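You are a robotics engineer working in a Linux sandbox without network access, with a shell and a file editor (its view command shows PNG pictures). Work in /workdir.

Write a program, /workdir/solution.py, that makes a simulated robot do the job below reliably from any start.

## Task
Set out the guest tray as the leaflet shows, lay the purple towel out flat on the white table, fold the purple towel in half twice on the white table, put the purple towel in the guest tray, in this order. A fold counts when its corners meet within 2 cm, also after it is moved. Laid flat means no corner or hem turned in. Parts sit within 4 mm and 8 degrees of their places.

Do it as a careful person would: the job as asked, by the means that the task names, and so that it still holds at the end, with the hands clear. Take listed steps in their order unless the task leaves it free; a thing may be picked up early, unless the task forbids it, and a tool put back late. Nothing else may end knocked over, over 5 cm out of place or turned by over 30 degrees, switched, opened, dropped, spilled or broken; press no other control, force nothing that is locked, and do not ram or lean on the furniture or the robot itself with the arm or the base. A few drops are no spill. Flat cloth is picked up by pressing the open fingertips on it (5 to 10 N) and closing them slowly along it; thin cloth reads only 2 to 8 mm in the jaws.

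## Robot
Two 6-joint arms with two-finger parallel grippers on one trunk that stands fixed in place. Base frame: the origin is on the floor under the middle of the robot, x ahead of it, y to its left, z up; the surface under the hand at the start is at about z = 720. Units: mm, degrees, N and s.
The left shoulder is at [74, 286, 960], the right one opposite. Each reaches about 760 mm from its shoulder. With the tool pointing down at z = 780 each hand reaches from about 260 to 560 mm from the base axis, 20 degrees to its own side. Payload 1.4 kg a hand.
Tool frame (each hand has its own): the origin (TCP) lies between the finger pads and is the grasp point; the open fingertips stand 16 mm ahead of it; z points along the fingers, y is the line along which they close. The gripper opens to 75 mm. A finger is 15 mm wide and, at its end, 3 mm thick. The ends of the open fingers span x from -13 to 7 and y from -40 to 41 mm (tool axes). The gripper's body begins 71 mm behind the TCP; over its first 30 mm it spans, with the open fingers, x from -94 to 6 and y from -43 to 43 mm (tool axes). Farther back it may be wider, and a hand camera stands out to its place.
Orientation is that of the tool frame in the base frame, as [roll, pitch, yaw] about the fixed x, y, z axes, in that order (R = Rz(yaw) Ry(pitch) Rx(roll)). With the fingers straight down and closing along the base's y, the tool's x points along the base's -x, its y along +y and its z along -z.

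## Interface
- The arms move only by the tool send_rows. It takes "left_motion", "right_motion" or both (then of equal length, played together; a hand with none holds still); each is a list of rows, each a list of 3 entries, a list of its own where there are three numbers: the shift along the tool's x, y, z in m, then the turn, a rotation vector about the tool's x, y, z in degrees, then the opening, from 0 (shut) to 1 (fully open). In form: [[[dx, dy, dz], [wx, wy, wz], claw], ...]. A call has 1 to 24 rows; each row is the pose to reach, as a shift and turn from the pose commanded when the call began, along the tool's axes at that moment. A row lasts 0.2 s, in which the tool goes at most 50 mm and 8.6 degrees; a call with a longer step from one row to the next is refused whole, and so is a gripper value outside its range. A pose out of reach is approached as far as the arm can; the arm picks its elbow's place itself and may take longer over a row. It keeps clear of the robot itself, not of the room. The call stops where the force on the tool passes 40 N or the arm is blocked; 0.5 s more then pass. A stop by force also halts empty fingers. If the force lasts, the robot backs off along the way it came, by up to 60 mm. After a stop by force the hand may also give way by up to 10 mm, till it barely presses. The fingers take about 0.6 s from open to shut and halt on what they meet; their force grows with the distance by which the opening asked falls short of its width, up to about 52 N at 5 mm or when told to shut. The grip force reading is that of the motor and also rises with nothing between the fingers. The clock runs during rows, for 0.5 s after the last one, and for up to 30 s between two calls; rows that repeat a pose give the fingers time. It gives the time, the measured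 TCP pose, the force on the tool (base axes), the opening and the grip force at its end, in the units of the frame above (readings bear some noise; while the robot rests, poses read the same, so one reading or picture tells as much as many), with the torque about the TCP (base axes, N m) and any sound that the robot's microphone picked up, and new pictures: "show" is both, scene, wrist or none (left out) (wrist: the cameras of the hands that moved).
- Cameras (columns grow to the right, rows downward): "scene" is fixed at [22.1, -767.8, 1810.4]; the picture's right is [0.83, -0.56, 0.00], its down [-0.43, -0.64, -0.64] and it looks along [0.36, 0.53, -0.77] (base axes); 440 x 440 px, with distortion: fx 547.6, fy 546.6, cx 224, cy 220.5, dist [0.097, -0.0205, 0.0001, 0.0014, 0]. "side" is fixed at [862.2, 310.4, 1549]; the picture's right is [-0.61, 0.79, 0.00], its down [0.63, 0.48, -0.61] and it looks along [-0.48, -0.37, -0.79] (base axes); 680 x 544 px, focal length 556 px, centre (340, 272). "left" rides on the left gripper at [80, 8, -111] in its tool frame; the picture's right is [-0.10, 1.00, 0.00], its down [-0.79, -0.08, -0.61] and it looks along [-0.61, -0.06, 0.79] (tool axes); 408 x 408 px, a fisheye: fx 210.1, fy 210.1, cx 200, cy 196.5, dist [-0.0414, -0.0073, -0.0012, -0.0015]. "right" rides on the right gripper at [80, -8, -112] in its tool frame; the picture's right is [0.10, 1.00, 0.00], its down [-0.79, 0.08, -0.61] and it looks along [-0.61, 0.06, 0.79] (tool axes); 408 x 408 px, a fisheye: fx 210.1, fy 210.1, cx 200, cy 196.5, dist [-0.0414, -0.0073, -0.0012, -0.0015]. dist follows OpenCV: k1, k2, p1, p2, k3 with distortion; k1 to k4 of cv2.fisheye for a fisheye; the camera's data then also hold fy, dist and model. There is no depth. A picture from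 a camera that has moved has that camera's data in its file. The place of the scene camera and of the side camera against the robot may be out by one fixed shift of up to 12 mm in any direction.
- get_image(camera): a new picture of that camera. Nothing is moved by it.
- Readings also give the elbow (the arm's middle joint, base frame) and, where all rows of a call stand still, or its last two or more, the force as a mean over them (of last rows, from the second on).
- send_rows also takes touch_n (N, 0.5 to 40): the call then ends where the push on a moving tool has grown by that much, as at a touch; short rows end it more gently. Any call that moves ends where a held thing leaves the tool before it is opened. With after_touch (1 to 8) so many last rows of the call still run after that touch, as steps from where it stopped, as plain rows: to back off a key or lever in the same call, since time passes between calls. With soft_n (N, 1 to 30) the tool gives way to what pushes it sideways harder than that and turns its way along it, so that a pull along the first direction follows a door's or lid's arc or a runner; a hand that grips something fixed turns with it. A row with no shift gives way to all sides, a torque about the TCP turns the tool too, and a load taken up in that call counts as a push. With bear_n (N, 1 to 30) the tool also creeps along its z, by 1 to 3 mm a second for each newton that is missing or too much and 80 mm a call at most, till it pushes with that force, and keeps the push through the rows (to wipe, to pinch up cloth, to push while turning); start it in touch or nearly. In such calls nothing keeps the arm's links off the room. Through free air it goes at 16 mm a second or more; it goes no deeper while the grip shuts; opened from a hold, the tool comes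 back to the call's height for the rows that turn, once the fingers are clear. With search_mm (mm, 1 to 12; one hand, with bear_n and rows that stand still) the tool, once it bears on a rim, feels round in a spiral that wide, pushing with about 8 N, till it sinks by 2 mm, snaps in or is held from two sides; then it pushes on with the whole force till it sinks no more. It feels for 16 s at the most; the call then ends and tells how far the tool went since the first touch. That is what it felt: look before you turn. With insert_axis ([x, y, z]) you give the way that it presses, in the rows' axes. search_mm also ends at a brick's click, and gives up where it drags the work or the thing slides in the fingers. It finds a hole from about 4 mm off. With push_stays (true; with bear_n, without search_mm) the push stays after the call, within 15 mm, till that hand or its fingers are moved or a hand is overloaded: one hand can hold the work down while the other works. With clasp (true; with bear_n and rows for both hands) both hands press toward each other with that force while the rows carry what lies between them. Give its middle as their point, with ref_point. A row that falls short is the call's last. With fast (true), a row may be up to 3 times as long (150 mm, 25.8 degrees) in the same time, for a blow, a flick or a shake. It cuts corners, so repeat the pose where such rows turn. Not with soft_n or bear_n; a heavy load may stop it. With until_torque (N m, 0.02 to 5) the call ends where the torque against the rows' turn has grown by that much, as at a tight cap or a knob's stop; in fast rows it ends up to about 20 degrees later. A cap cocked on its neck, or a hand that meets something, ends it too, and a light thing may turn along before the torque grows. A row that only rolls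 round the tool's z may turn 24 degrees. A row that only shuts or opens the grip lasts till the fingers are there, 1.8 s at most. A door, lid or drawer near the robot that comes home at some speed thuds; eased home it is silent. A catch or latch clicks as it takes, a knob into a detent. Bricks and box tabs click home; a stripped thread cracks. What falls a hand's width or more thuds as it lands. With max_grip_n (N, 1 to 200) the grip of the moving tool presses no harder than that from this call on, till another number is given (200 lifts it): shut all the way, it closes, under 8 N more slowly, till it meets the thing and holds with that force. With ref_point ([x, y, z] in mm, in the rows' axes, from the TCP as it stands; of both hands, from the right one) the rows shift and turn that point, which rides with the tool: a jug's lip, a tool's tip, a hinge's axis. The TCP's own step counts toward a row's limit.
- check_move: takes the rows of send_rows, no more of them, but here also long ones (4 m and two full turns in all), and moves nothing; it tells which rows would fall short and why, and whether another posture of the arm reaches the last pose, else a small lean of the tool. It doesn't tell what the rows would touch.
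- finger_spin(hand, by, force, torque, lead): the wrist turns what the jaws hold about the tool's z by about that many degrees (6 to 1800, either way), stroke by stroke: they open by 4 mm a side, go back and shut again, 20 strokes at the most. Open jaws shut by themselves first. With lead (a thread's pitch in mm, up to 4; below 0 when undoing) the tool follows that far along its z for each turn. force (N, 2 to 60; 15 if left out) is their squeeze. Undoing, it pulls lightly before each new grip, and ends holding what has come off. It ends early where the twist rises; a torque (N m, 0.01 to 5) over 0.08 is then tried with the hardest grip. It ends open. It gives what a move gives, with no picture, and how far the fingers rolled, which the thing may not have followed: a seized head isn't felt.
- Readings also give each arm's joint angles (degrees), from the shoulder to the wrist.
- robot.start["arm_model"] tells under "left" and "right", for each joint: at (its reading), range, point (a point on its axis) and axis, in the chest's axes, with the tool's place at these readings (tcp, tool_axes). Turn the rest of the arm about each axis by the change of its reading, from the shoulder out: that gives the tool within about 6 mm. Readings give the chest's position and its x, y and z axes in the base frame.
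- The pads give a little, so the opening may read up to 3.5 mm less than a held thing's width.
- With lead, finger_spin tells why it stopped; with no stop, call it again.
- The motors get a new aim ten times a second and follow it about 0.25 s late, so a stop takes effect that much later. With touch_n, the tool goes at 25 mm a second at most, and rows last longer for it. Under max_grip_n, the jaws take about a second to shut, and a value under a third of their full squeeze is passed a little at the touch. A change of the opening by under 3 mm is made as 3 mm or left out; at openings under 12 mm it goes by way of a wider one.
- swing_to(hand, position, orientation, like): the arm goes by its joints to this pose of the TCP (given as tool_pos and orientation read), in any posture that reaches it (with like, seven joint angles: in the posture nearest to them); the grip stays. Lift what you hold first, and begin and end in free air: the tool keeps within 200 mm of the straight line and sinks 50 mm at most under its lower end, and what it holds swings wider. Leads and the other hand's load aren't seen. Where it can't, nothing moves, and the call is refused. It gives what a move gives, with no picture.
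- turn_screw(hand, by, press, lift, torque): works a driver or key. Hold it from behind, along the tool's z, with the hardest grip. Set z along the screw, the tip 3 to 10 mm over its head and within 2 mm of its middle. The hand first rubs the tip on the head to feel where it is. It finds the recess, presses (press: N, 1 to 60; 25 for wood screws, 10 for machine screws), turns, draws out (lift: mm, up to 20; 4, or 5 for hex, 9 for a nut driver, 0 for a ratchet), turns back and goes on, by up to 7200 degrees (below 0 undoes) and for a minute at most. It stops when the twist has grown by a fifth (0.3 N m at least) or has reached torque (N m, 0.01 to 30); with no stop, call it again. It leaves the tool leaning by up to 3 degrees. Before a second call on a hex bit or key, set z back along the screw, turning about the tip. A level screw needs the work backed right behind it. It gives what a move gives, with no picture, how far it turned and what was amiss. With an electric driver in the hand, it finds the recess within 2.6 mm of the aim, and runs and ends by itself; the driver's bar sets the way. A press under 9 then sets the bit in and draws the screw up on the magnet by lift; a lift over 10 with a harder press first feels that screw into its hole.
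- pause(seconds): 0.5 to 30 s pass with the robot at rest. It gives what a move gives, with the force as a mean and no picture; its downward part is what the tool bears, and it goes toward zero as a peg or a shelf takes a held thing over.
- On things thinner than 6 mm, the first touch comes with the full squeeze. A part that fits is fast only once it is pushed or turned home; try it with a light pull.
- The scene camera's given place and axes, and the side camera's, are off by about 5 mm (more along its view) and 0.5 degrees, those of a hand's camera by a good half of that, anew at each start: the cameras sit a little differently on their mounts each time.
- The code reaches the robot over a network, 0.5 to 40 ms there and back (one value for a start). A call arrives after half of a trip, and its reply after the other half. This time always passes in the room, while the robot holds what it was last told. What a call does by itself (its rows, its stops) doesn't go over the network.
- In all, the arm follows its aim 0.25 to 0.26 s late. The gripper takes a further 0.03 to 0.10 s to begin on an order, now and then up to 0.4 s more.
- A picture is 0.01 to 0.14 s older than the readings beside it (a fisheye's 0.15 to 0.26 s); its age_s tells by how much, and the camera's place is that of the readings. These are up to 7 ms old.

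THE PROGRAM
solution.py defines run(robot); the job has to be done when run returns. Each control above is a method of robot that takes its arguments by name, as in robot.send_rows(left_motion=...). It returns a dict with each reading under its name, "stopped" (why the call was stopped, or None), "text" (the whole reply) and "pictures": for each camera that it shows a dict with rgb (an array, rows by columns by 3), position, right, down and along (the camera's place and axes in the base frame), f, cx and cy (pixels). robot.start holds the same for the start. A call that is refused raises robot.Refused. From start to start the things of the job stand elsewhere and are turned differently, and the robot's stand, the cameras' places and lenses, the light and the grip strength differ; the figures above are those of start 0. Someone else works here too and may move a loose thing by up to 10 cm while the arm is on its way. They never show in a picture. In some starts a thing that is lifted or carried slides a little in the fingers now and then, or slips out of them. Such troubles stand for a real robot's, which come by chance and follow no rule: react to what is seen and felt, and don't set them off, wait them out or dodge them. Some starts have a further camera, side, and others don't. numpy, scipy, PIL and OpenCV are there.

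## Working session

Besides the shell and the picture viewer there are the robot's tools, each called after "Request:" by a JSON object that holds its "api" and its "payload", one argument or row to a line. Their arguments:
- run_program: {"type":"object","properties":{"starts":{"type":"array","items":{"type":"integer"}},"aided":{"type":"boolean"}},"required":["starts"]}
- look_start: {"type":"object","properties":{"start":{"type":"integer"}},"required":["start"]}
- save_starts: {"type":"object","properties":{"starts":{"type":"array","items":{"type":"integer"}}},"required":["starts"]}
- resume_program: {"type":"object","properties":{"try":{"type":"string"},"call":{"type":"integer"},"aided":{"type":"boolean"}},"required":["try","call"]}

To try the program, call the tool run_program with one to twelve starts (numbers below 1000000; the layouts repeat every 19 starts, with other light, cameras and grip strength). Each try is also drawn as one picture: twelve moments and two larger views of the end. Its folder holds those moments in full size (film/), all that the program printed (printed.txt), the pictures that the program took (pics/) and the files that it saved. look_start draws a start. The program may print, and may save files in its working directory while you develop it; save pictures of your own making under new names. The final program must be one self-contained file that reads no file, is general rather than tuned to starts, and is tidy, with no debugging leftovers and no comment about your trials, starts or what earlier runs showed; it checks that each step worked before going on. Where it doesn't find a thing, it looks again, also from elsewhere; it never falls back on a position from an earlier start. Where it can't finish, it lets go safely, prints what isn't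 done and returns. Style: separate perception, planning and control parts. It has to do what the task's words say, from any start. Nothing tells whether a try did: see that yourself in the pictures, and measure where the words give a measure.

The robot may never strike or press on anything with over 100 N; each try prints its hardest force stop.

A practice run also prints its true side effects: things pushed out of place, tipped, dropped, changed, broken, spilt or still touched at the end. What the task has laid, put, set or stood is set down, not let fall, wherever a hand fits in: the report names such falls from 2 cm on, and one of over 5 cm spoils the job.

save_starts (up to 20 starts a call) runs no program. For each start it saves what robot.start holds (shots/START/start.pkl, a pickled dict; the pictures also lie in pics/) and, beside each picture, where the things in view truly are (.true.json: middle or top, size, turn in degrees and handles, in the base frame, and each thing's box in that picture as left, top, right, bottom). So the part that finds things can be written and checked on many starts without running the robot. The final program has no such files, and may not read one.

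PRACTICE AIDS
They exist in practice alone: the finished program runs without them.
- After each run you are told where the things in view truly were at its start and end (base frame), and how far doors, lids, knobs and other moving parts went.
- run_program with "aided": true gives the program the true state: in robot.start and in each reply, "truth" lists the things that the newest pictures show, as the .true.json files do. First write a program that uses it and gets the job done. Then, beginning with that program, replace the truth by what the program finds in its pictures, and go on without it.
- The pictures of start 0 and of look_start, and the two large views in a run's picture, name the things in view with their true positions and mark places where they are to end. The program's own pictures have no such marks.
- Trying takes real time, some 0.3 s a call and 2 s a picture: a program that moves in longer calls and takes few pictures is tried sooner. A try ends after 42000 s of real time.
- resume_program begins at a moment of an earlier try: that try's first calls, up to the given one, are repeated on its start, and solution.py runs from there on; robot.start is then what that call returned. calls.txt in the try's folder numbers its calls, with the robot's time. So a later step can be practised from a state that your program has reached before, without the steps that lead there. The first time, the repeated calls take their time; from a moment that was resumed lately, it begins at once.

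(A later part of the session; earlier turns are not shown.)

```bash
cd /workdir && cat src/l_parts.py
```

```text
# =============================================================================
# The job: setting out the tray
# =============================================================================

GRIP_FORCE, FULL_GRIP = 20.0, 200.0
FEATHER_PRESS = 0.5
SLIDE_MARGIN = 25.0
MOST_TROUBLES = 14
MOST_MOVES = 26
# Hand poses from which to look: x and y from the board's middle, z and yaw.
OVER_BOARD = ((10, -180, 955, 0), (0, -170, 945, -80), (20, -40, 945, 0), (90, -150, 940, -20), (0, -290, 955, -30),
              (10, 120, 945, 30), (-40, -60, 930, -70))
OVER_SEATS = ((20, -20, 935, 0), (20, -50, 925, -70), (70, -10, 925, 20)) + OVER_BOARD
# Shifts from the seen middle of a seat with which a part is tried in it.
SEAT_TRIES = [vec(0, 0, 0)] * 2 + [at_height(direction(137.5 * k) * (0.9 + 0.25 * k), 0) for k in range(11)]


class TrayWork:
    """The right hand sets the parts on their seats in the leaflet's order.

    `placed` are the parts that were seen to sit there, `load` is the one in the fingers, and `held` its pose there.
    `failed` are the hand's poses in grasps that did not work, `doubted` the parts that had to be set again,
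    `handled` the last part that the hand went for, and `sights` what it has seen since it last let go of one.
    """

    def __init__(self, body, scene):
        self.scene, self.arm = scene, body.right
        self.parts, self.placed, self.failed, self.doubted = leaflet_parts(), [], [], []
        self.load = self.held = self.handled = None
        self.sights = []

    @property
    def loose(self):
        return [part for part in self.parts if part not in self.placed]

    def set_out(self):
        moves = 0
        for _ in range(MOST_TROUBLES):
            try:
                self.survey(OVER_BOARD if self.loose else OVER_SEATS)
                if not self.loose:
                    break
                while self.loose and moves < MOST_MOVES:
                    moves += 1
                    self.move_part(self.loose[0])
            except Trouble as trouble:
                print(f"Trying again: {trouble}.")
                trace("TROUBLE", trouble)  #dev
                self.let_go()
        self.arm.jaws(0, max_grip_n=FULL_GRIP)
        if self.loose:
            raise Trouble("these aren't in their places: " + ", ".join(part.name for part in self.loose))

    # Looking

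    def sight(self):
        sight = PartSight(self.scene.look(self.arm), self.scene, self.parts)
        for part in self.placed:
            part.pose = self.seat_of(part)
        self.sights = self.sights[-2:] + [sight]
        return sight

    def seat_of(self, part):
        return self.scene.tray @ Pose(part.seat)

    def on_seat(self, part, pose, aside, rise):
        """Whether a part at this pose is no more than so far beside its seat and above it."""
        off, middle = self.seat_of(part).inverse() @ pose, UP * part.shape.height / 2
        shift = off.outward(middle) - middle
        trace("  seat", part.name, shift * 10, round(tilt_of(off), 1), round(wrap(off.yaw, 180)))  #dev
        return norm(shift[:2]) < aside and shift[2] < rise and (part.shape.round or abs(wrap(off.yaw, 180)) < 1.5 * aside)

    def survey(self, viewpoints):
        """Finds the parts anew, from as many viewpoints as that takes. What bears a placed part is in its place too."""
        bases = [part.base for part in self.placed]
        missing = sorted((part for part in self.parts if part not in bases), key=lambda part: part.hue is None)
        self.sights = []
        for count, (x, y, z, yaw) in enumerate(viewpoints):
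            self.travel(in_reach(self.arm.model, self.scene.board.outward((x, y, z)), yaw), opening=0)
            self.sight()
            for part in list(missing) if count else ():
                pose = locate(part, self.sights, 30.0 if part in self.placed else 12.0, part is self.handled and part in self.loose)
                if pose is not None:
                    missing.remove(part)
                    part.pose = pose
                    if part in self.placed and not self.on_seat(part, pose, 9.0, 9.0):
                        self.placed.remove(part)
            if not missing or (count > 2 and all(part in self.placed for part in missing)):
                return
        raise Trouble("these aren't found: " + ", ".join(part.name for part in missing))

    def watch(self, wanted):
        """Keeps up with the loose parts; tells how far the wanted one is from where it was thought to be."""
        sight, before = self.sight(), wanted.pose
        for part in self.loose:
            level = sight.on_level(part.pose)
            seen = fit_part([sight] if level else self.sights, part, part.pose, sight.freedom(part.pose), (8, 5, 3, 2, 2))
            if level and not seen.sure and seen.in_sight > 60:
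                trace("  lost", part.name, seen.agreeing, seen.in_sight)  #dev
                seen = next((found for found in sight.standing(part) if found.sure and sight.vacant(part, found.pose)), seen)
            if seen.sure:
                part.pose = seen.pose
            elif part is wanted and level:
                raise Trouble(f"the {part.name} isn't where it was")
        trace("  watch", wanted.name, (wanted.pose.p - before.p) * 10, part=wanted)  #dev
        return norm(before.step_to(wanted.pose) * vec(1, 1, 1, 0.5, 0.5, 0.5))

    def see_load(self):
        """Sees how the fingers have their load; gives how far the arm's model has it from where the picture does."""
        seen = self.sight()
        found = seen.in_fingers(self.load, self.held)
        if found.sure:
            self.held = seen.view.hand.inverse() @ found.pose
        self.load.pose = seen.view.hand @ self.held
        bias = (self.arm.pose @ self.held).p - self.load.pose.p
        trace("  load", found.agreeing, found.in_sight, self.held.p * 10, "bias", bias * 10, part=self.load)  #dev
        return bias

    # Moving

    def heed(self, ended, goal):
        """Makes sure that a move has got to its goal, or as good as there."""
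        if ended and "left the tool" in ended and self.load:
            name, self.load = self.load.name, None
            raise Trouble(f"the {name} has slipped out of the fingers")
        if ended and not ("out of reach" in ended and norm(self.arm.pose.p - goal.p) < 10):
            raise Trouble(f"a move of the right hand ended early ({ended})")

    def go(self, *waypoints, **options):
        self.heed(self.arm.move(*waypoints, **options), waypoints[-1])

    def ease_to(self, goal, **options):
        self.heed(self.arm.ease_to(goal, **options), goal)

    def way_to(self, goal, opening=0.0):
        """Poses that lead there over all that is in the way."""
        points = hand_points(max(self.arm.width, opening))
        if self.load:
            points = np.vstack([points, self.held.outward(part_points(self.load.shape))])
        around = Surroundings(self.scene, [part for part in self.parts if part is not self.load])
        return around.way_over(self.arm.model, points, self.arm.pose, goal, SLIDE_MARGIN)

    def travel(self, goal, opening=None):
        self.go(*self.way_to(goal, opening or 0.0), opening=opening, stride=30, dwell=2)

    def reaches(self, hand):
        return self.arm.can_reach(*self.way_to(hand.shifted(UP * 60)), hand.shifted(vec(-5, 0, -3)))

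    # Handling a part

    def around(self, part):
        return Surroundings(self.scene, others_of(part, self.parts), part.pose.outward(part_points(part.shape)))

    def plan(self, part, aside=False):
        """The grasp that takes the part to its seat, or else to a free spot where it can be taken better."""
        around, doubtful = self.around(part), []
        spots = around.free_spots(part) + around.lying_spots(part, self.arm.model.base)
        for target in spots if aside else [self.seat_of(part)] + spots:
            for grasp in plan_grasps(part, target, self.arm.model, around, crosswise=target in spots)[:20]:
                hand = part.pose @ grasp.grip
                untried = all(norm(hand.step_to(other)) > 12 for other in self.failed)
                if untried and self.reaches(hand) and (tilt_of(part.pose) < 12 or self.reaches(grasp.target @ grasp.grip)):
                    trace("plan", part.name, "hand", round(swing_of(self.arm.model, hand)), round(lean_of(hand)), grasp.opening, "to", target.p, round(tilt_of(target)), len(doubtful))  #dev
                    return grasp
                doubtful.append(grasp)
        trace("plan doubtful", part.name, len(doubtful))  #dev
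        return doubtful[len(self.failed) % min(len(doubtful), 3)] if doubtful else None

    def make_room(self, part):
        """Sets aside the nearest thing that keeps the fingers from this part."""
        points = part.pose.outward(part_points(part.shape))
        bases = [other.base for other in self.placed]
        gaps = {other: other.shape.distance(other.pose.inward(points)).min() - other.shape.height / 4
                for other in others_of(part, self.parts) if other not in bases}
        for other in sorted(gaps, key=gaps.get):
            if gaps[other] < 40 and self.plan(other, aside=True):
                self.placed = [placed for placed in self.placed if placed is not other]
                return self.move_part(other, aside=True)
        raise Trouble(f"the fingers have no room at the {part.name}")

    def move_part(self, part, aside=False):
        self.handled = part
        if part.shape is DISH and not aside and self.on_seat(part, part.pose, 9.0, 9.0):
            self.ease_in(part)
            return self.check_seat(part)
        grasp = self.approach(part, aside)
        if grasp is None:
            return self.make_room(part)
        self.take(part, grasp)
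        self.failed.pop()
        self.go(self.arm.pose.shifted(UP * 25), stride=10)
        if norm(grasp.target.p - self.seat_of(part).p) > 5:
            self.set_aside(grasp.target)
        else:
            self.insert(part, grasp.target)
            self.check_seat(part)

    def approach(self, part, aside):
        """Brings the open fingers just over the part, wherever it is by then; None if they have no room there."""
        for _ in range(4):
            grasp = self.plan(part, aside)
            if grasp is None:
                return None
            self.failed.append(part.pose @ grasp.grip)
            top = part.pose.outward(part_points(part.shape))[:, 2].max()
            self.travel(at_level(part.pose @ grasp.grip, max(top + 45, 835)), opening=grasp.opening)
            if self.watch(part) < 8:
                self.go(at_level(part.pose @ grasp.grip, top + FINGERTIP + 8), stride=20, dwell=2)
                if self.watch(part) < 6:
                    return grasp
            self.failed.pop()
        raise Trouble(f"the {part.name} doesn't stay in one place")

    def take(self, part, grasp):
        arm, goal = self.arm, part.pose @ grasp.grip
        arm.settle(at_level(goal, arm.pose.p[2]), tries=2)
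        if arm.move(goal, touch_n=7.0) and arm.pose.p[2] > goal.p[2] + 4:
            raise Trouble(f"the fingers met something at the {part.name}")
        arm.settle(goal, tries=2)
        arm.jaws(0, max_grip_n=GRIP_FORCE)
        if not -3.5 < arm.width - grasp.width < 2.5:
            raise Trouble(f"the {part.name} isn't in the fingers")
        self.load, self.held = part, Pose(-goal.inward(arm.pose.p) * vec(1, 0, 1)) @ grasp.grip.inverse()
        trace("shut", arm.width, goal.inward(arm.pose.p) * 10, part=part)  #dev

    def over(self, target, height):
        """The hand's pose that has the load so high over the target, turned about its axis as it is now."""
        spin = (target.inverse() @ self.load.pose).yaw
        spin = spin if self.load.shape.round else 180.0 * round(spin / 180)
        return (target @ on_floor((0, 0), spin) @ self.held.inverse()).shifted(UP * height)

    def bring(self, target, height):
        """Takes the load to so high over the target, turned about its axis as suits the hand best."""
        poses = [pose for _, pose in spins(self.load, target, self.held, self.arm.model, self.around(self.load))]
        choices = [pose @ self.held.inverse() for pose in poses or [target]]
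        self.travel(next((hand for hand in choices if self.reaches(hand)), choices[0]).shifted(UP * height))
        self.see_load()

    def sink(self, target, height, **options):
        """Lowers the load toward this height over the target, with no more than a light push; gives the height reached."""
        goal = self.over(target, height)
        ended = self.arm.move(goal, dwell=2, press=FEATHER_PRESS, touch_n=14.0, **options)
        if ended and "as much as was asked" not in ended:
            self.heed(ended, goal)
        reached = (self.arm.pose @ self.held).p - target.p
        trace("down", reached[2], reached[:2] * 10, self.arm.force)  #dev
        return reached[2]

    def set_aside(self, spot):
        self.bring(spot, SLIDE_MARGIN)
        self.sink(spot, -6.0, stride=5)
        self.release()

    def insert(self, part, target):
        """Lowers the part into its seat. Where it stays on the rim, it is lifted and tried again."""
        rim = part.depth
        self.bring(target, rim + SLIDE_MARGIN)
        self.ease_to(self.over(self.seat_of(part), max(rim + 5, 15)), tries=1)
        for shift in SEAT_TRIES:
            seat = self.seat_of(part).shifted(shift + self.see_load())
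            self.ease_to(self.over(seat, rim + 3))
            if part.shape is DISH:
                return self.set_dish(seat)
            if self.sink(seat, rim - 8, stride=4) < max(rim - 4, rim / 2):
                self.sink(self.centre_on(seat) if part.shape is SOAP else seat, -3.0, stride=5)
                return self.release()
            self.go(self.over(seat, max(rim + 6, 15)), dwell=2, press=0)
        raise Trouble(f"the {part.name} doesn't go into its place")

    def centre_on(self, seat):
        """Nothing guides the soap in its dish, so the hand takes out its own drift; gives the aim that does so."""
        drift = ((self.arm.pose @ self.held).p - seat.p) * vec(1, 1, 0)
        if norm(drift) < 1.0:
            return seat
        aim = seat.shifted(-0.7 * drift)
        self.sink(aim, 3.5, rows=2)
        return aim

    def set_dish(self, seat):
        """The dish gives way in the fingers, so the hand can't feel a rim under it. It is let go and then eased in."""
        arm, dish = self.arm, self.load
        self.sink(seat, 1.0, stride=4)
        self.go(at_level(arm.stand, arm.pose.p[2] + 0.7), rows=2, dwell=1, press=0)
        self.release()
        self.ease_in(dish)

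    def ease_in(self, dish):
        """Two fingertips inside the dish push it to all four sides: where it is still on its frame, it drops in."""
        seat = self.seat_of(dish)
        over, inside, *strokes = easing_strokes(self.arm.model, seat)
        self.travel(over, opening=EASING_OPENING)
        self.scene.look(self.arm)
        self.go(inside, stride=8, dwell=1)
        self.arm.settle(inside, tries=1)
        for stroke in strokes:
            self.go(stroke, stride=4, dwell=1)
        self.go(inside.shifted(UP * 50), stride=12, dwell=2)
        dish.pose = seat

    def release(self):
        arm, part = self.arm, self.load
        part.pose, self.load, self.sights = arm.pose @ self.held, None, []
        arm.jaws(min(arm.width + 14.5, FULL_OPENING))
        trace("open", arm.width, part=part)  #dev
        self.go(arm.stand.shifted(UP * 48), stride=12, dwell=2, press=0)

    def check_seat(self, part):
        """A shallow seat, or a doubt, takes a second look from another side."""
        sights, leeway = [self.sight()], max(self.doubted.count(part) - 1, 0)

        def sits():
            level = part.shape is not DISH or tilt_of(seen.pose) < 3.0 + leeway
            return self.on_seat(part, seen.pose, 4.0 + leeway, part.depth / 2 - 1.0 + leeway) and level

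        seen = fit_part(sights, part, part.pose, RESTING, (8, 5, 3, 2, 2))
        if part.depth < 8 or not (seen.sure and sits()):
            yaw = 5.0 if abs(swing_of(self.arm.model, self.arm.pose)) > 40 else -80.0
            self.travel(in_reach(self.arm.model, (max(part.pose.p[0], 300), part.pose.p[1], 880), yaw))
            seen = fit_part(sights + [self.sight()], part, part.pose, RESTING, (8, 5, 3, 2, 2))
        trace("check", seen.agreeing, seen.in_sight, part=part)  #dev
        if seen.sure and not sits():
            part.pose = seen.pose
            self.doubted.append(part)
            raise Trouble(f"the {part.name} doesn't sit in its place")
        self.placed.append(part)

    def let_go(self):
        """Sets down what is still in the fingers, on the board if it can, and takes the hand up."""
        arm = self.arm
        if self.load and arm.width > self.load.shape.grip_width / 2:
            try:
                self.set_aside(self.over(self.around(self.load).free_spots(self.load)[0], 0.0) @ self.held)
            except Trouble:
                if self.load:
                    arm.move(at_level(arm.pose, TABLE), touch_n=5.0)
        self.load = None
        arm.jaws(min(arm.width + 12, FULL_OPENING))
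        arm.move(at_level(arm.pose, max(arm.pose.p[2], 860)), stride=15, press=0)
```

```bash
cd /workdir && cat src/m_towel.py src/z_run.py
```

```text
# =============================================================================
# The job: the towel
# =============================================================================

PULL_PRESS = 5.0
TOUCH_PRESS = 2.0
PRESSED_LAYER = 3.0


class TowelWork:
    """The left hand looks at the towel and draws it over the table; both hands fold and carry it.

    `towel` is its outline as it was last seen.
    """

    def __init__(self, body, scene):
        self.body, self.scene = body, scene
        self.left, self.right = body.left, body.right
        self.towel = None

    def place(self):
        return Workplace(self.scene.board)

    # The steps

    def lay_flat(self):
        trace("variant", self.place.board_side)  #dev
        self.park_right()
        for _ in range(8):
            self.survey(1)
            pulls = flattening_pulls(self.towel, self.place)
            if not pulls:
                return
            self.draw(next((pull for pull in pulls if pull.room(self.left.model) > 3), pulls[-1]), 1)
        raise Trouble("the towel doesn't lie flat")

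    def fold_twice(self):
        self.stage("FLAT")  #dev
        self.fold(FirstFold, TOWEL_LENGTH / 2, TOWEL_WIDTH)
        self.stage("FOLD1")  #dev
        self.turn(next_turn, 2)
        self.stage("TURNED")  #dev
        self.fold(SecondFold, TOWEL_WIDTH / 2, TOWEL_LENGTH / 2)

    def put_in_tray(self):
        self.stage("FOLD2")  #dev
        self.turn(next_stack_turn, 4)
        self.stage("STACKED")  #dev
        carry = self.take_edge(lambda: Carry(self.towel, self.place, self.bay, self.left, self.right))
        self.note("held")  #dev
        self.go(carry.way_over(), stride=22, swing=6, dwell=2)
        self.note("over")  #dev
        self.go(carry.way_down(), stride=14, swing=5, dwell=1)
        self.note("down")  #dev
        self.press(carry.at_rest(), PULL_PRESS)
        self.spread(carry.at_rest(carry.follow), carry.opening)
        self.rise(carry.arms, 110)
        self.scene.bay_taken = True
        self.part_hands()
        self.stage("END")  #dev
        self.check_bay()

    def let_go(self):
        """Lowers what the fingers still have, opens them, and takes the hands up."""
        arms = [self.left, self.right]
        holding = [arm for arm in arms if arm.aim.opening == 0 and arm.width > 1.5]
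        if holding:
            self.body.shift(holding, UP * (TRAY_TOP - min(arm.tip[2] for arm in holding)), touch_n=8.0)
            self.body.jaws(holding, 50)
        for arm in arms:
            arm.move(Pose(np.maximum(arm.pose.p, (300, -np.inf, 880)), arm.pose.R), stride=20, press=0)

    # Looking

    @property
    def bay(self):
        return self.scene.tray @ Pose(at_height(BAY, TRAY_FLOOR))

    def survey(self, layers):
        """The left hand looks at the towel from above; once more from higher up if need be."""
        arm, views = self.left, []
        for z, sideways in ((930, 0), (990, 50), (990, -50)):
            for x in sorted(self.place.viewpoints[layers], key=lambda x: abs(x - arm.pose.p[0])):
                y = self.place.middle + (30 if layers < 2 else 0) + sideways
                self.go({arm: [in_reach(arm.model, (x, y, z), 0.0)]}, opening=0, dwell=2)
                views.append(self.scene.look(arm))
            self.towel = find_towel(ClothSight(*views), TABLE + layers * LAYER, *self.place.bounds)
            if self.towel is not None:
                trace("survey", self.towel.corners.astype(int).tolist(), self.towel.lengths, self.towel.widths, truth=True)  #dev
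                return
        raise Trouble("the towel isn't found")

    def find_corners(self, edge, ends):
        """Each hand looks closely at the corner that it is to pinch; tells whether any was seen."""
        seen = False
        for end in ends:
            corner = ClothSight(end.arm.picture()).corner(end.corner, -edge.inward(end), edge.side(end), edge.top, 22.0, edge.hems)
            trace("corner", end.corner, corner, truth=True)  #dev
            if corner is not None:
                end.corner, seen = corner, True
        return seen

    def find_hems(self, carry):
        """The hand that is to pinch the hems looks how far the outermost one lies; tells whether it was seen."""
        end = carry.hem_end
        middle = end.corner - carry.side(end) * end.inset
        beyond = ClothSight(end.arm.picture()).hems_beyond(middle, carry.way, carry.top)
        trace("hems", end.corner, beyond and round(beyond, 1), truth=True)  #dev
        end.corner = end.corner + carry.way * (beyond or 0.0)
        return beyond is not None

    def look_closely(self, edge, ends):
        if isinstance(edge, Carry):
            return edge.hem_end not in ends or self.find_hems(edge)
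        return self.find_corners(edge, ends)

    def find_goals(self, fold, reach):
        """Each hand looks at the corner that its own is to meet; gives what they saw."""
        sights = {}
        for end in fold.ends:
            sights[end] = ClothSight(end.arm.picture())
            corner = sights[end].corner(end.goal, fold.way, fold.side(end), fold.top, reach, fold.hems)
            trace("goal", end.goal, corner, truth=end is fold.ends[-1])  #dev
            if corner is not None:
                end.goal = corner
        fold.square_to_goals()
        return sights

    def check_bay(self):
        arm, bay = self.right, self.bay
        self.go({arm: [in_reach(arm.model, bay.outward((30, -20, 190)), 20.0)]}, opening=0, dwell=2)
        towel = find_towel(ClothSight(self.scene.look(arm)), TRAY_FLOOR + 4 * LAYER, bay.p[:2] - 190, bay.p[:2] + 190)
        towel and trace("bay", towel.corners - bay.p[:2], towel.lengths, towel.widths)  #dev
        if towel is None or (np.abs(towel.corners - bay.p[:2]) > BAY_HALF + 15).any():
            raise Trouble("the towel isn't seen to lie in its bay")

    # Moving

    def go(self, goals, **options):
        ended = self.body.move(goals, **options)
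        if ended and not ("out of reach" in ended and all(norm(arm.pose.p - own[-1].p) < 12 for arm, own in goals.items())):
            raise Trouble(f"a move ended early ({ended})")
        return ended

    def rise(self, arms, height, **options):
        self.go({arm: [arm.stand.shifted(UP * height)] for arm in arms}, **options)

    def park_right(self):
        arm = self.right
        back = arm.pose.p + at_height(unit((arm.model.base - arm.pose.p)[:2]) * 30, 0)
        up = in_reach(arm.model, at_height(back, max(back[2], 890)), swing_of(arm.model, arm.pose))
        self.go({arm: [up] + way_between(arm.model, up, in_reach(arm.model, (330, self.place.board_side - 190, 920), 50.0))})

    def part_hands(self):
        left, right = self.left, self.right
        self.go({left: [in_reach(left.model, left.pose.p + vec(0, 140, 30), -90.0, 25.0)],
                 right: [in_reach(right.model, right.pose.p + vec(0, -50, 30), 90.0, 15.0)]})
        self.go({left: [in_reach(left.model, (330, self.place.board_side + 240, 930), 0.0)]})

    def press(self, poses, force):
        """Sets the fingertips down lightly at these poses, and then presses with about this force."""
        self.go({arm: [pose] for arm, pose in poses.items()}, rows=3, dwell=1, press=TOUCH_PRESS)
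        trace("touched", *[(arm.tip, arm.force) for arm in poses])  #dev
        for _ in range(3):
            ended = self.go({arm: [at_level(pose, arm.pose.p[2] - 1)] for arm, pose in poses.items()}, rows=2, press=force)
            trace("pressed", *[(arm.tip, arm.force) for arm in poses])  #dev
            if ended or all(abs(arm.force[2] - force) < 2.5 or abs(arm.pose.p[2] - 1 - arm.stand.p[2]) < 1 for arm in poses):
                return

    # Drawing the towel over the table

    def draw(self, pull, layers):
        arm = self.left
        touch = pull.poses(arm.model, TABLE + 2 * layers)[0]
        self.go({arm: [touch.shifted(UP * 70), touch.shifted(UP * 14)]}, opening=FULL_OPENING)
        self.press({arm: touch}, PULL_PRESS)
        z = TABLE + 2 * layers + arm.stand.p[2] - touch.p[2]
        ended = arm.move(*pull.poses(arm.model, z)[1:], stride=20, swing=4, dwell=1)
        trace("drawn", *[(s[0], round(s[1])) for s in (pull.stations[0], pull.stations[-1])], arm.tip, arm.force, "z", round(z))  #dev
        self.rise([arm], 12 if ended else 6, rows=2, press=0)
        self.rise([arm], 50)

    def turn(self, next_pull, layers):
        for leeway in (0, 0, 0, 0, 2, 4, 7, 10, 14):
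            pull = next_pull(self.towel, self.place, leeway)
            if pull is None:
                return
            self.draw(pull, layers)
            self.survey(layers)
        raise Trouble("the towel doesn't come round")

    # Pinching

    def take_edge(self, plan):
        """Pinches the edge that plan() gives, wherever the towel is by then, and gives that edge."""
        edge = self.come_to(plan())
        if not self.look_closely(edge, edge.ends):
            self.rise(edge.arms, 60)
            self.park_right()
            self.survey(edge.layers)
            edge = self.come_to(plan())
            self.look_closely(edge, edge.ends)
        if isinstance(edge, FirstFold):
            self.feel_table(edge)
        ends = edge.ends
        for _ in range(6):
            self.stand_on(edge, ends, edge.force)
            self.pinch(edge, ends)
            ends = [end for end in ends if end.arm.width < end.least]
            if not ends and isinstance(edge, Carry) and self.leaves_a_layer(edge):
                ends = [edge.hem_end]
            if not ends:
                return edge
            self.rise([end.arm for end in ends], -3, rows=2, press=PULL_PRESS)
            self.spread({end.arm: edge.pinch_pose(end) for end in ends}, edge.opening)
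            self.look_closely(edge, ends)
            for end in ends:
                end.tilt = min(end.tilt + 3, 19.0)
        raise Trouble("the towel's edge isn't in the fingers")

    def come_to(self, edge):
        for end in reversed(edge.ends):
            self.go({end.arm: [edge.pinch_pose(end).shifted(UP * 80)]}, opening=edge.opening)
        self.go({end.arm: [edge.pinch_pose(end).shifted(UP * 30)] for end in edge.ends}, dwell=2)
        return edge

    def stand_on(self, edge, ends, force):
        poses = {end.arm: edge.pinch_pose(end) for end in ends}
        self.go({arm: [pose.shifted(UP * 12)] for arm, pose in poses.items()}, rows=2)
        self.body.settle({arm: pose.shifted(UP * 12) for arm, pose in poses.items()}, tolerance=2.0, tries=1)
        self.press(poses, force)

    def feel_table(self, edge):
        """The cameras see the corners aslant, so they place them well only once the hands have felt how high they are."""
        self.stand_on(edge, edge.ends, edge.force)
        for arm in edge.arms:
            trace("touch", arm.side, round(arm.tip[2], 1), arm.force)  #dev
            if arm.force[2] > 4:
                arm.learn_touch(TABLE + PRESSED_LAYER)
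        self.rise(edge.arms, 7, rows=2, press=0)
        self.go({end.arm: [edge.pinch_pose(end).shifted(UP * 30)] for end in edge.ends}, dwell=2)
        self.find_corners(edge, edge.ends)

    def leaves_a_layer(self, carry):
        """Lifts a little to see if one of the hems stays on the table; if so, the others are laid back on it."""
        self.go({arm: way[:1] for arm, way in carry.way_over().items()}, stride=15, swing=6, dwell=2)
        share = np.nanmean(np.r_[ClothSight(self.left.picture()).purple(carry.under_hems(), TABLE + LAYER), 0.0])
        trace("peeled", round(share * 100), carry.hem_end.arm.width, truth=True)  #dev
        if share < 0.35 and carry.hem_end.arm.width >= carry.hem_end.least:
            return False
        self.go({end.arm: [end.pinched] for end in carry.ends}, stride=15, swing=6, dwell=1)
        return True

    def pinch(self, edge, ends):
        """Shuts the pressed fingertips slowly along the cloth."""
        goals = {end.arm: [edge.shut_pose(end)] for end in ends}
        for _ in range(3):
            rows = max(2, round(max(arm.aim.opening for arm in goals) / edge.pace))
            if not self.body.move(goals, rows=rows, dwell=1, opening=0, press=edge.force):
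                break
            for arm in goals:
                arm.aim.opening = arm.width
        trace("pinched", *[(arm.tip, arm.force, arm.width) for arm in goals])  #dev
        for end in ends:
            end.spot, end.tuck = end.arm.tip[:2], end.arm.width
        self.body.shift(list(goals), UP * 4, rows=2, opening=0, press=0)
        for end in ends:
            end.pinched = end.arm.pose

    def spread(self, poses, opening):
        """Undoes a pinch: the fingers open while they press, back to where they stood, and rise."""
        self.go({arm: [at_level(pose, arm.stand.p[2])] for arm, pose in poses.items()}, rows=7, dwell=1, opening=opening)
        trace("spread", *[(arm.tip, arm.force) for arm in poses])  #dev
        self.rise(list(poses), 7, rows=2, press=0)
        self.go({arm: [pose.shifted(UP * 32)] for arm, pose in poses.items()}, dwell=2)

    # Folding

    def fold(self, kind, length, width):
        """Makes a fold of this kind, after which the towel has to be about so long and wide."""
        fold = self.take_edge(lambda: kind(self.towel, self.left, self.right))
        self.go(fold.raised(self.towel.middle), stride=24, swing=6, dwell=2)
        self.find_goals(fold, 45.0)
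        self.go({end.arm: fold.arc(end) for end in fold.ends}, stride=22, swing=6, dwell=2)
        sights = self.find_goals(fold, 26.0)
        if kind is FirstFold:
            self.line_up_stripes(fold, sights)
        lows = {end.arm: fold.pose(end, end.short, 15.5) for end in fold.ends}
        self.go({arm: [pose] for arm, pose in lows.items()}, rows=3, dwell=2)
        self.body.settle(lows, tolerance=2.0, tries=1)
        trace("low", *[(arm.pose.p - pose.p) for arm, pose in lows.items()])  #dev
        self.unroll(fold)
        self.park_right()
        self.survey(2 * fold.layers)
        if np.abs(np.r_[self.towel.lengths - length, self.towel.widths - width]).max() > 45:
            raise Trouble("the towel isn't folded in half")

    def line_up_stripes(self, fold, sights):
        """Draws the hovering hem on till the stripes of its layer are nearly over those of the lower one."""
        for tries_left in (2, 1, 0):
            missing = {end: fold.shortfall(end, self.stripe_distance(fold, end, sights[end])) for end in fold.ends}
            trace("short", *[(round(missing[end], 1), round(fold.to_go(end))) for end in fold.ends])  #dev
            short = {end: fold.to_go(end) - np.clip(missing[end], -8, 20) for end in fold.ends}
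            if max(missing.values()) < 8 or not tries_left:
                break
            self.go({end.arm: [fold.pose(end, short[end] + max(3.0, -missing[end]), fold.hover)] for end in fold.ends}, rows=2, dwell=1)
            sights = self.find_goals(fold, 14.0)
        for end in fold.ends:
            end.short += short[end]

    def stripe_distance(self, fold, end, sight):
        """From the goal to the upper layer's second stripe behind its hem; the fold's loop tells which one that is."""
        inside = end.goal - fold.side(end) * 45
        loop = sight.edge(inside - fold.way * fold.length / 2, -fold.way, 60.0, fold.top + 3, 30.0)
        expected = 2 * STRIPE_PITCH + (1.6 * (4 - loop.beyond(inside) - fold.length / 2) if loop else 15)
        stripe = sight.stripe(inside - fold.way * expected, fold.way, 60.0, fold.top + 6, 24.0)
        return stripe and stripe.beyond(inside)

    def unroll(self, fold):
        """Opens the fingers with the trailing one at rest, then lets that one sweep the tuck open."""
        self.go({arm: [arm.pose.shifted(at_height(fold.way * 22, 4))] for arm in fold.arms}, rows=4, dwell=1, opening=44)
        self.go({arm: [arm.pose.shifted(at_height(fold.way * fold.sweep, up)) for up in (22, 110)] for arm in fold.arms}, stride=20)
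    def note(self, tag):  #dev
        L, R = self.left, self.right; L.picture(); trace(tag, R.tip, R.width, L.tip, L.width, L.force, R.force, truth=True)  #dev
    def stage(self, tag):  #dev
        REC[0].towel(tag); tag in ('FLAT', 'FOLD1', 'TURNED', 'FOLD2', 'STACKED') and REC[0].state(self.body, self.scene)  #dev


# =============================================================================
# The job as a whole
# =============================================================================


def run(robot):
    body = Body(robot)
    scene = Scene(body)
    tray, towel = TrayWork(body, scene), TowelWork(body, scene)
    steps = [("finding the tray", scene.get_ready, None),
             ("setting out the tray", tray.set_out, tray.let_go),
             ("laying the towel flat", towel.lay_flat, towel.let_go),
             ("folding the towel twice", towel.fold_twice, towel.let_go),
             ("putting the towel in the tray", towel.put_in_tray, towel.let_go),
             ("checking the tray", tray.set_out, tray.let_go)]
    for done, (name, step, let_go) in enumerate(steps):
        try:
            step()
        except (Trouble, robot.Refused) as trouble:
            print(f"Stopped at {name}: {trouble}. Not done: {', '.join(name for name, _, _ in steps[done:])}.")
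            trace("STOPPED", name, trouble)  #dev
            with contextlib.suppress(Trouble, robot.Refused):
                if let_go:
                    let_go()
            return
    print("The tray is set out, and the towel lies folded in it.")
```

```bash
cd /workdir && cat src/i_towel_plan.py
```

```text
# =============================================================================
# Planning: the towel
# =============================================================================


def turned(way, degrees):
    return turn([0, 0, degrees])[:2, :2] @ way


class Workplace:
    """Where the towel is worked on: left of the board, clear of the robot, in reach of both hands."""

    def __init__(self, board):
        self.board_side = board.p[1] + BOARD_HALF[1]
        self.right = float(np.clip(20.0, self.board_side + 45, self.board_side + 100))
        self.middle = self.right + TOWEL_WIDTH / 2
        self.near = max(240.0, board.p[0] - BOARD_HALF[0] - 10)
        self.far = 682.0
        self.turned = vec(428.0, self.middle - 20)
        self.right_hand_far = self.board_side < 25
        self.stacked = vec(self.near + (115 if self.right_hand_far else 130), max(self.board_side + 118, 75.0))
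        self.stacked_heading = -15.0 if self.right_hand_far else 15.0
        self.viewpoints = {1: (340, 520), 2: (350, 480), 4: (405,)}
        self.bounds = vec(130.0, self.board_side - 120), vec(800.0, self.board_side + 520)


class Pull:
    """Fingertips pressed on the cloth draw it along. They begin at `start`, and each leg adds stations."""

    def __init__(self, start, yaw):
        self.stations = [(start, yaw)]

    def by(self, shift, swing=0.0):
        start, yaw = self.stations[-1]
        count = math.ceil(max(norm(shift) / 45, abs(swing) / 12))
        self.stations += [(start + shift * k / count, yaw + swing * k / count) for k in range(1, count + 1)]
        return self

    def around(self, lever, swing):
        """Swings about the point that lies `lever` from the fingers."""
        start, yaw = self.stations[-1]
        for angle in np.linspace(0, swing, math.ceil(abs(swing) / 12) + 1)[1:]:
            self.stations.append((start + lever - turned(lever, angle), yaw + angle))
        return self

    def poses(self, model, z):
        poses = []
        for place, yaw in self.stations:
            clear_of_body = min(0.0, (place[0] - 295) * 0.3) * max(0.0, math.cos(math.radians(yaw)))
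            poses.append(tips_level_at(model, at_height(place, z), yaw, clear_of_body))
        return poses

    def room(self, model):
        return min(model.room(pose) for pose in self.poses(model, TABLE))


def flattening_pulls(towel, place):
    """Pulls that take the towel further toward lying flat in its place, the best first; none once it does."""
    far, near = (towel.far_right + towel.far_left) / 2, (towel.near_right + towel.near_left) / 2
    far_way = -left_of(unit(towel.far_left - towel.far_right))
    near_way = -left_of(unit(towel.near_left - towel.near_right))
    slack = TOWEL_LENGTH - towel.lengths
    misplaced = (min(towel.near_right[0], towel.near_left[0]) < 218 or towel.near_right[0] > place.near + 75
                 or abs(heading(near_way)) > 14 or not -30 < near[1] - place.middle < 45)
    if slack.max() < 14 and not misplaced:
        return []
    ends = [(far - far_way * 22, far_way, vec(place.far - 22, place.middle + 10)),
            (near + near_way * 22, near_way, vec(place.near + 10, place.middle))]
    to_place = [Pull(start, heading(way)).by(end - start, -heading(way)) for start, way, end in ends[0 if place.far - far[0] > 30 else 1:]]
    if slack.min() > 40 or misplaced:
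        return to_place
    side = towel.left * (1 if slack[1] > slack[0] else -1)
    pulls = []
    for aside in (80, 40):
        for corners, way, limit in (((towel.near_right, towel.near_left), -towel.ahead, place.near + 10),
                                    ((towel.far_right, towel.far_left), towel.ahead, place.far - 22)):
            along = unit(corners[1] - corners[0]) * np.sign(side @ towel.left)
            start = (corners[0] + corners[1]) / 2 + along * aside - way * 22
            length = min(slack.max() + 25, (limit - start[0]) / way[0])
            pulls += [(length * share + aside / 4, Pull(start, heading(towel.ahead)).by(way * length * share))
                      for share in (1.0, 0.7) if length * share > 15]
    return [pull for _, pull in sorted(pulls, key=lambda pull: -pull[0])] + to_place


def tow(towel, swing, target):
    """The pull that turns the towel by `swing` and takes its middle nearest to the target.

    Drawn by one edge, the cloth follows like a trailer: it stays flat, and turns about a point beyond its middle.
    The pressed hand trails its aim, which counts in a pull that is nearly straight.
    """
    choices = []
    for way, half in zip((towel.ahead, towel.left, -towel.ahead, -towel.left), np.tile(towel.half, 2)):
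        hitch = half - 30
        if hitch < 55 and abs(swing) > 20:
            continue
        pivot = 0.32 * norm(towel.half) ** 2 / hitch
        rest = target - towel.middle - pivot * (turned(way, swing) - way)
        drawn = way * np.clip(rest @ way, 0, 140)
        lag = way * (15.0 if abs(swing) < 15 and norm(drawn) > 4 else 0.0)
        yaw = wrap(heading(way) + swing / 2 + 20, 180) - 20 - swing / 2
        choices.append((norm(rest - drawn), Pull(towel.middle + way * hitch, yaw).by(drawn + lag).around(-way * (hitch + pivot), swing)))
    return min(choices, key=lambda choice: choice[0])[1]


def next_turn(towel, place, leeway):
    """The pull that takes the doubled towel further toward lying with its hems on the right; None once it does."""
    across_stripes = towel.ahead if towel.hems[0] else towel.left
    swing = -45 - wrap(heading(across_stripes) + 45, 180)
    if abs(swing) > 65:
        return tow(towel, swing / 2, towel.middle + vec(38 if swing < 0 else -5, 90))
    off = towel.middle - place.turned
    near = min(towel.near_left[0], towel.near_right[0])
    if max(abs(swing) - 14, 262 - near, off[0] - 50, abs(off[1]) - 38) < leeway:
        return None
    return tow(towel, swing, place.turned)


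def next_stack_turn(towel, place, leeway):
    """The pull that takes the folded towel further toward lying with its hems farthest; None once it does."""
    across_stripes = towel.ahead if towel.hems[0] else towel.left
    swing = 45 - wrap(heading(across_stripes) - place.stacked_heading + 45, 180)
    if abs(swing) > 50:
        return tow(towel, swing / 2, place.stacked + vec(25, 25))
    off = towel.middle - place.stacked
    if max(abs(swing) - 9, abs(off[0] - 7) - 18, abs(off[1] - 3) - 19) < leeway:
        return None
    return tow(towel, swing, place.stacked)


@dataclass(eq=False)
class End:
    """A corner of the towel beside which a hand pinches, and how the hand stands there."""

    arm: object
    corner: np.ndarray
    flank: int              # 1 for a corner on the left, -1 on the right
    yaw: float
    lean: float
    inset: float            # from the corner along the edge to the fingers
    least: float            # the opening at which the fingers hold every layer
    tilt: float = 0.0       # lowers the finger that stands on the table
    tip_over: float = 0.0   # more tilt that keeps it there while the fingers shut
    inward: int = 1         # 1 at the near edge, -1 at the far one
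    drift: float = 0.0      # how far to the left of its goal the corner is aimed
    short: float = 0.0      # how far before its goal the hand stops
    goal: np.ndarray = None
    spot: np.ndarray = None  # where the pressed fingertips have shut,
    tuck: float = 0.0       # how wide the tuck between them was then,
    pinched: Pose = None    # and the hand's pose once it no longer pressed


class Edge:
    """The towel is pinched beside two corners: one finger stands on the table and one on the cloth, `bite`
    from the edge, and they shut on the tuck that rises between them."""

    def __init__(self, towel, layers, ends, bite, opening):
        self.layers, self.ends, self.bite, self.opening = layers, ends, bite, opening
        self.arms, self.hems, self.way = [end.arm for end in ends], towel.hems, towel.ahead
        self.top = TABLE + layers * LAYER
        self.follow, self.force, self.pace = opening / 4, 8.0, 8.0

    def side(self, end):
        return left_of(self.way) * end.flank

    def inward(self, end):
        return self.way * end.inward

    def yaw(self, end):
        return heading(self.way) + end.yaw

    def pinch_pose(self, end, shut=False):
        middle = end.corner + self.inward(end) * (self.bite - self.opening / 2 + shut * self.follow) - self.side(end) * end.inset
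        level = TABLE + 1 + 0.42 * self.opening * math.sin(math.radians(end.tilt))
        tilt = self.inward(end) * (end.tilt + shut * end.tip_over)
        return tips_level_at(end.arm.model, at_height(middle, level), self.yaw(end), end.lean, tilt)

    def shut_pose(self, end):
        """Where the hand goes while it shuts, from the height at which it has come to stand."""
        return self.pinch_pose(end, True).shifted(UP * (end.arm.stand.p[2] - self.pinch_pose(end).p[2]))


class Fold(Edge):
    """The near edge is lifted and laid over onto the far edge. Its tucks unroll the way that it is carried."""

    length = hover = line = sweep = None

    @property
    def free(self):
        return self.length / 2 - self.bite

    def raised(self, middle):
        """Poses that lift the edge and draw the rest of the cloth till its middle is near the fold's line."""
        middle = middle + self.way * (self.line - middle[0]) / self.way[0]
        span = norm(self.ends[0].arm.tip[:2] - self.ends[1].arm.tip[:2]) + sum(end.inset for end in self.ends)
        poses = {}
        for end in self.ends:
            place = middle - self.way * 38 + self.side(end) * (span / 2 - end.inset)
            end.goal = place + self.way * (self.length / 2 + 38) + self.side(end) * end.inset
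            high = tips_at(end.arm.model, at_height(place, TABLE + 1.42 * self.free - 19), self.yaw(end), end.lean)
            poses[end.arm] = [end.arm.pose.shifted(UP * 30), high]
        return poses

    def square_to_goals(self):
        self.way = left_of(unit(self.ends[0].goal - self.ends[1].goal))

    def to_go(self, end):
        return (end.goal - end.arm.tip[:2]) @ self.way

    def pose(self, end, short, height):
        place = end.goal - self.way * short - self.side(end) * end.inset + left_of(self.way) * end.drift
        return tips_at(end.arm.model, at_height(place, self.top + height), self.yaw(end), end.lean)

    def arc(self, end, slack=0.0):
        """Keeps the lifted cloth just slack enough that the fold doesn't roll beyond the middle."""
        heights = np.linspace(self.free, self.hover, 4)
        return [self.pose(end, height + self.bite + spare + slack, height) for height, spare in zip(heights, (22, 4, -8, -17))]


class FirstFold(Fold):
    """Hem onto hem. The upper layer becomes the inside of the second fold and has the shorter way round it,
    so its right corner is laid a little inside the lower one."""

    length, hover, line, sweep = TOWEL_LENGTH, 58.0, 292.0, 15.0

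    def __init__(self, towel, left, right):
        super().__init__(towel, 1, [End(right, towel.near_right, -1, 90.0, 12.0, 30.0, 1.5, drift=18.0, short=-14.5),
                                    End(left, towel.near_left, 1, 90.0, 0.0, 20.0, 1.5, drift=-1.0, short=-12.0)], 30.0, 48.0)

    def raised(self, middle):
        """Allows for where the right hand has pinched, and for its tuck: a wide one leaves the corner farther out."""
        end = self.ends[0]
        end.inset = (end.corner - end.spot) @ self.side(end)
        end.drift += 0.6 * min(end.tuck, 9.0)
        return super().raised(middle)

    def shortfall(self, end, stripe):
        """By how much the hovering hem would miss its goal: by the hand's place, and by the stripe behind it."""
        by_hand = self.to_go(end) - (43.0 if end.flank > 0 else 55.0)
        if stripe is None:
            return by_hand
        trust, bulge = (0.85, 7.0) if end.flank > 0 else (0.4, 3.0)
        return by_hand + trust * (stripe - 2 * STRIPE_PITCH - bulge - by_hand)


class SecondFold(Fold):
    """Across the doubled towel, whose hems lie on the right. The hands lean apart to fit beside each other.
    A wide, slow pinch well in from the hems takes both layers alike, so that neither hangs slack."""

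    length, hover, line, sweep = TOWEL_WIDTH, 48.0, 312.0, 25.0

    def __init__(self, towel, left, right):
        super().__init__(towel, 2, [End(right, towel.near_right, -1, 90.0, 25.0, 37.0, 5.0, tilt=6.0, drift=-2.0, short=50.0),
                                    End(left, towel.near_left, 1, 90.0, -20.0, 26.0, 5.0, tilt=6.0, drift=-1.0, short=49.0)], 54.0, 68.0)
        self.follow, self.pace = 24.0, 5.5

    def arc(self, end, slack=0.0):
        return super().arc(end, slack + (3.0 if end.flank > 0 else 8.0))


class Carry(Edge):
    """The folded towel is pinched at both its ends beside its open side, and carried between the hands like a
    stretcher. Only its closed side hangs down, so the layers can't shift at the corners.

    It is lifted toward that side and set down away from it, so that what hangs always trails. The hands lean
    apart to keep one's wrist clear of the other's forearm; the right one stands up again beside the bottles.
    """

    INSET, TILT = 42.0, 7.0
    HANGING = TOWEL_WIDTH / 2 - INSET
    FIRST_TOUCH, REST = -68.0, 72.0 - INSET

    def __init__(self, towel, place, bay, left, right):
        leans = ((12, 27, 8), (25, 35, 35)) if place.right_hand_far else ((28, 32, 8), (20, 25, 22))
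        self.leans = dict(zip((right, left), leans))
        ends = [End(arm, towel.far_left, 1, yaw, self.leans[arm][0], self.INSET, 6.0, tilt=13.0, tip_over=15.0, inward=-1) if far else
                End(arm, towel.near_left, 1, yaw, self.leans[arm][0], self.INSET, 6.0, tilt=5.0 if arm is left else 9.0)
                for arm, yaw, far in ((right, 90.0, place.right_hand_far), (left, -90.0, not place.right_hand_far))]
        super().__init__(towel, 4, ends, 47.0, 60.0)
        self.follow = (self.opening - 12) * 0.45
        self.bay, self.span = bay, None
        self.hem_end = min(ends, key=lambda end: end.inward)

    def under_hems(self):
        end = self.hem_end
        return np.array([end.corner + self.inward(end) * u - self.side(end) * v for u in range(15, 50, 5) for v in range(8, 24, 5)])

    def held(self, end, point, yaw, lean, reach=tips_at):
        return reach(end.arm.model, point, yaw + end.yaw, lean, direction(yaw) * end.inward * self.TILT)

    def in_bay(self, end, along, height, spread=0.0):
        """The hand over the bay, from where the towel first touches (1) to where it rests (0)."""
        point = self.bay.outward((-end.inward * (self.span / 2 + spread), self.REST + along * (self.FIRST_TOUCH - self.REST), height))
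        _, carrying, resting = self.leans[end.arm]
        return self.held(end, point, self.bay.yaw, resting + along * (carrying - resting), tips_at if along > 0.5 else tips_level_at)

    def way_over(self):
        tips = {end: end.pinched.outward(UP * FINGERTIP) for end in self.ends}
        self.span = -sum(tip[:2] @ self.inward(end) for end, tip in tips.items())
        ways = {}
        for end in self.ends:
            lifts = [at_height(-self.side(end) * aside, up) * self.HANGING for aside, up in ((0.22, 0.55), (0.5, 0.85), (0.75, 1.2), (0.75, 1.65))]
            leans = np.linspace(lean_of(end.pinched), self.leans[end.arm][1], len(lifts))
            ways[end.arm] = [self.held(end, tips[end] + lift, heading(self.way), lean) for lift, lean in zip(lifts, leans)]
            ways[end.arm].append(self.in_bay(end, 1.0, 1.5 * self.HANGING))
        return ways

    def way_down(self):
        return {end.arm: [self.in_bay(end, along, up * self.HANGING) for along, up in ((1.0, 1.05), (0.62, 0.72), (0.25, 0.4), (0.0, 0.2))]
                for end in self.ends}

    def at_rest(self, spread=0.0):
        return {end.arm: self.in_bay(end, 0.0, 7.0, spread) for end in self.ends}


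def at_level(pose, z):
    return Pose(at_height(pose.p, z), pose.R)
```

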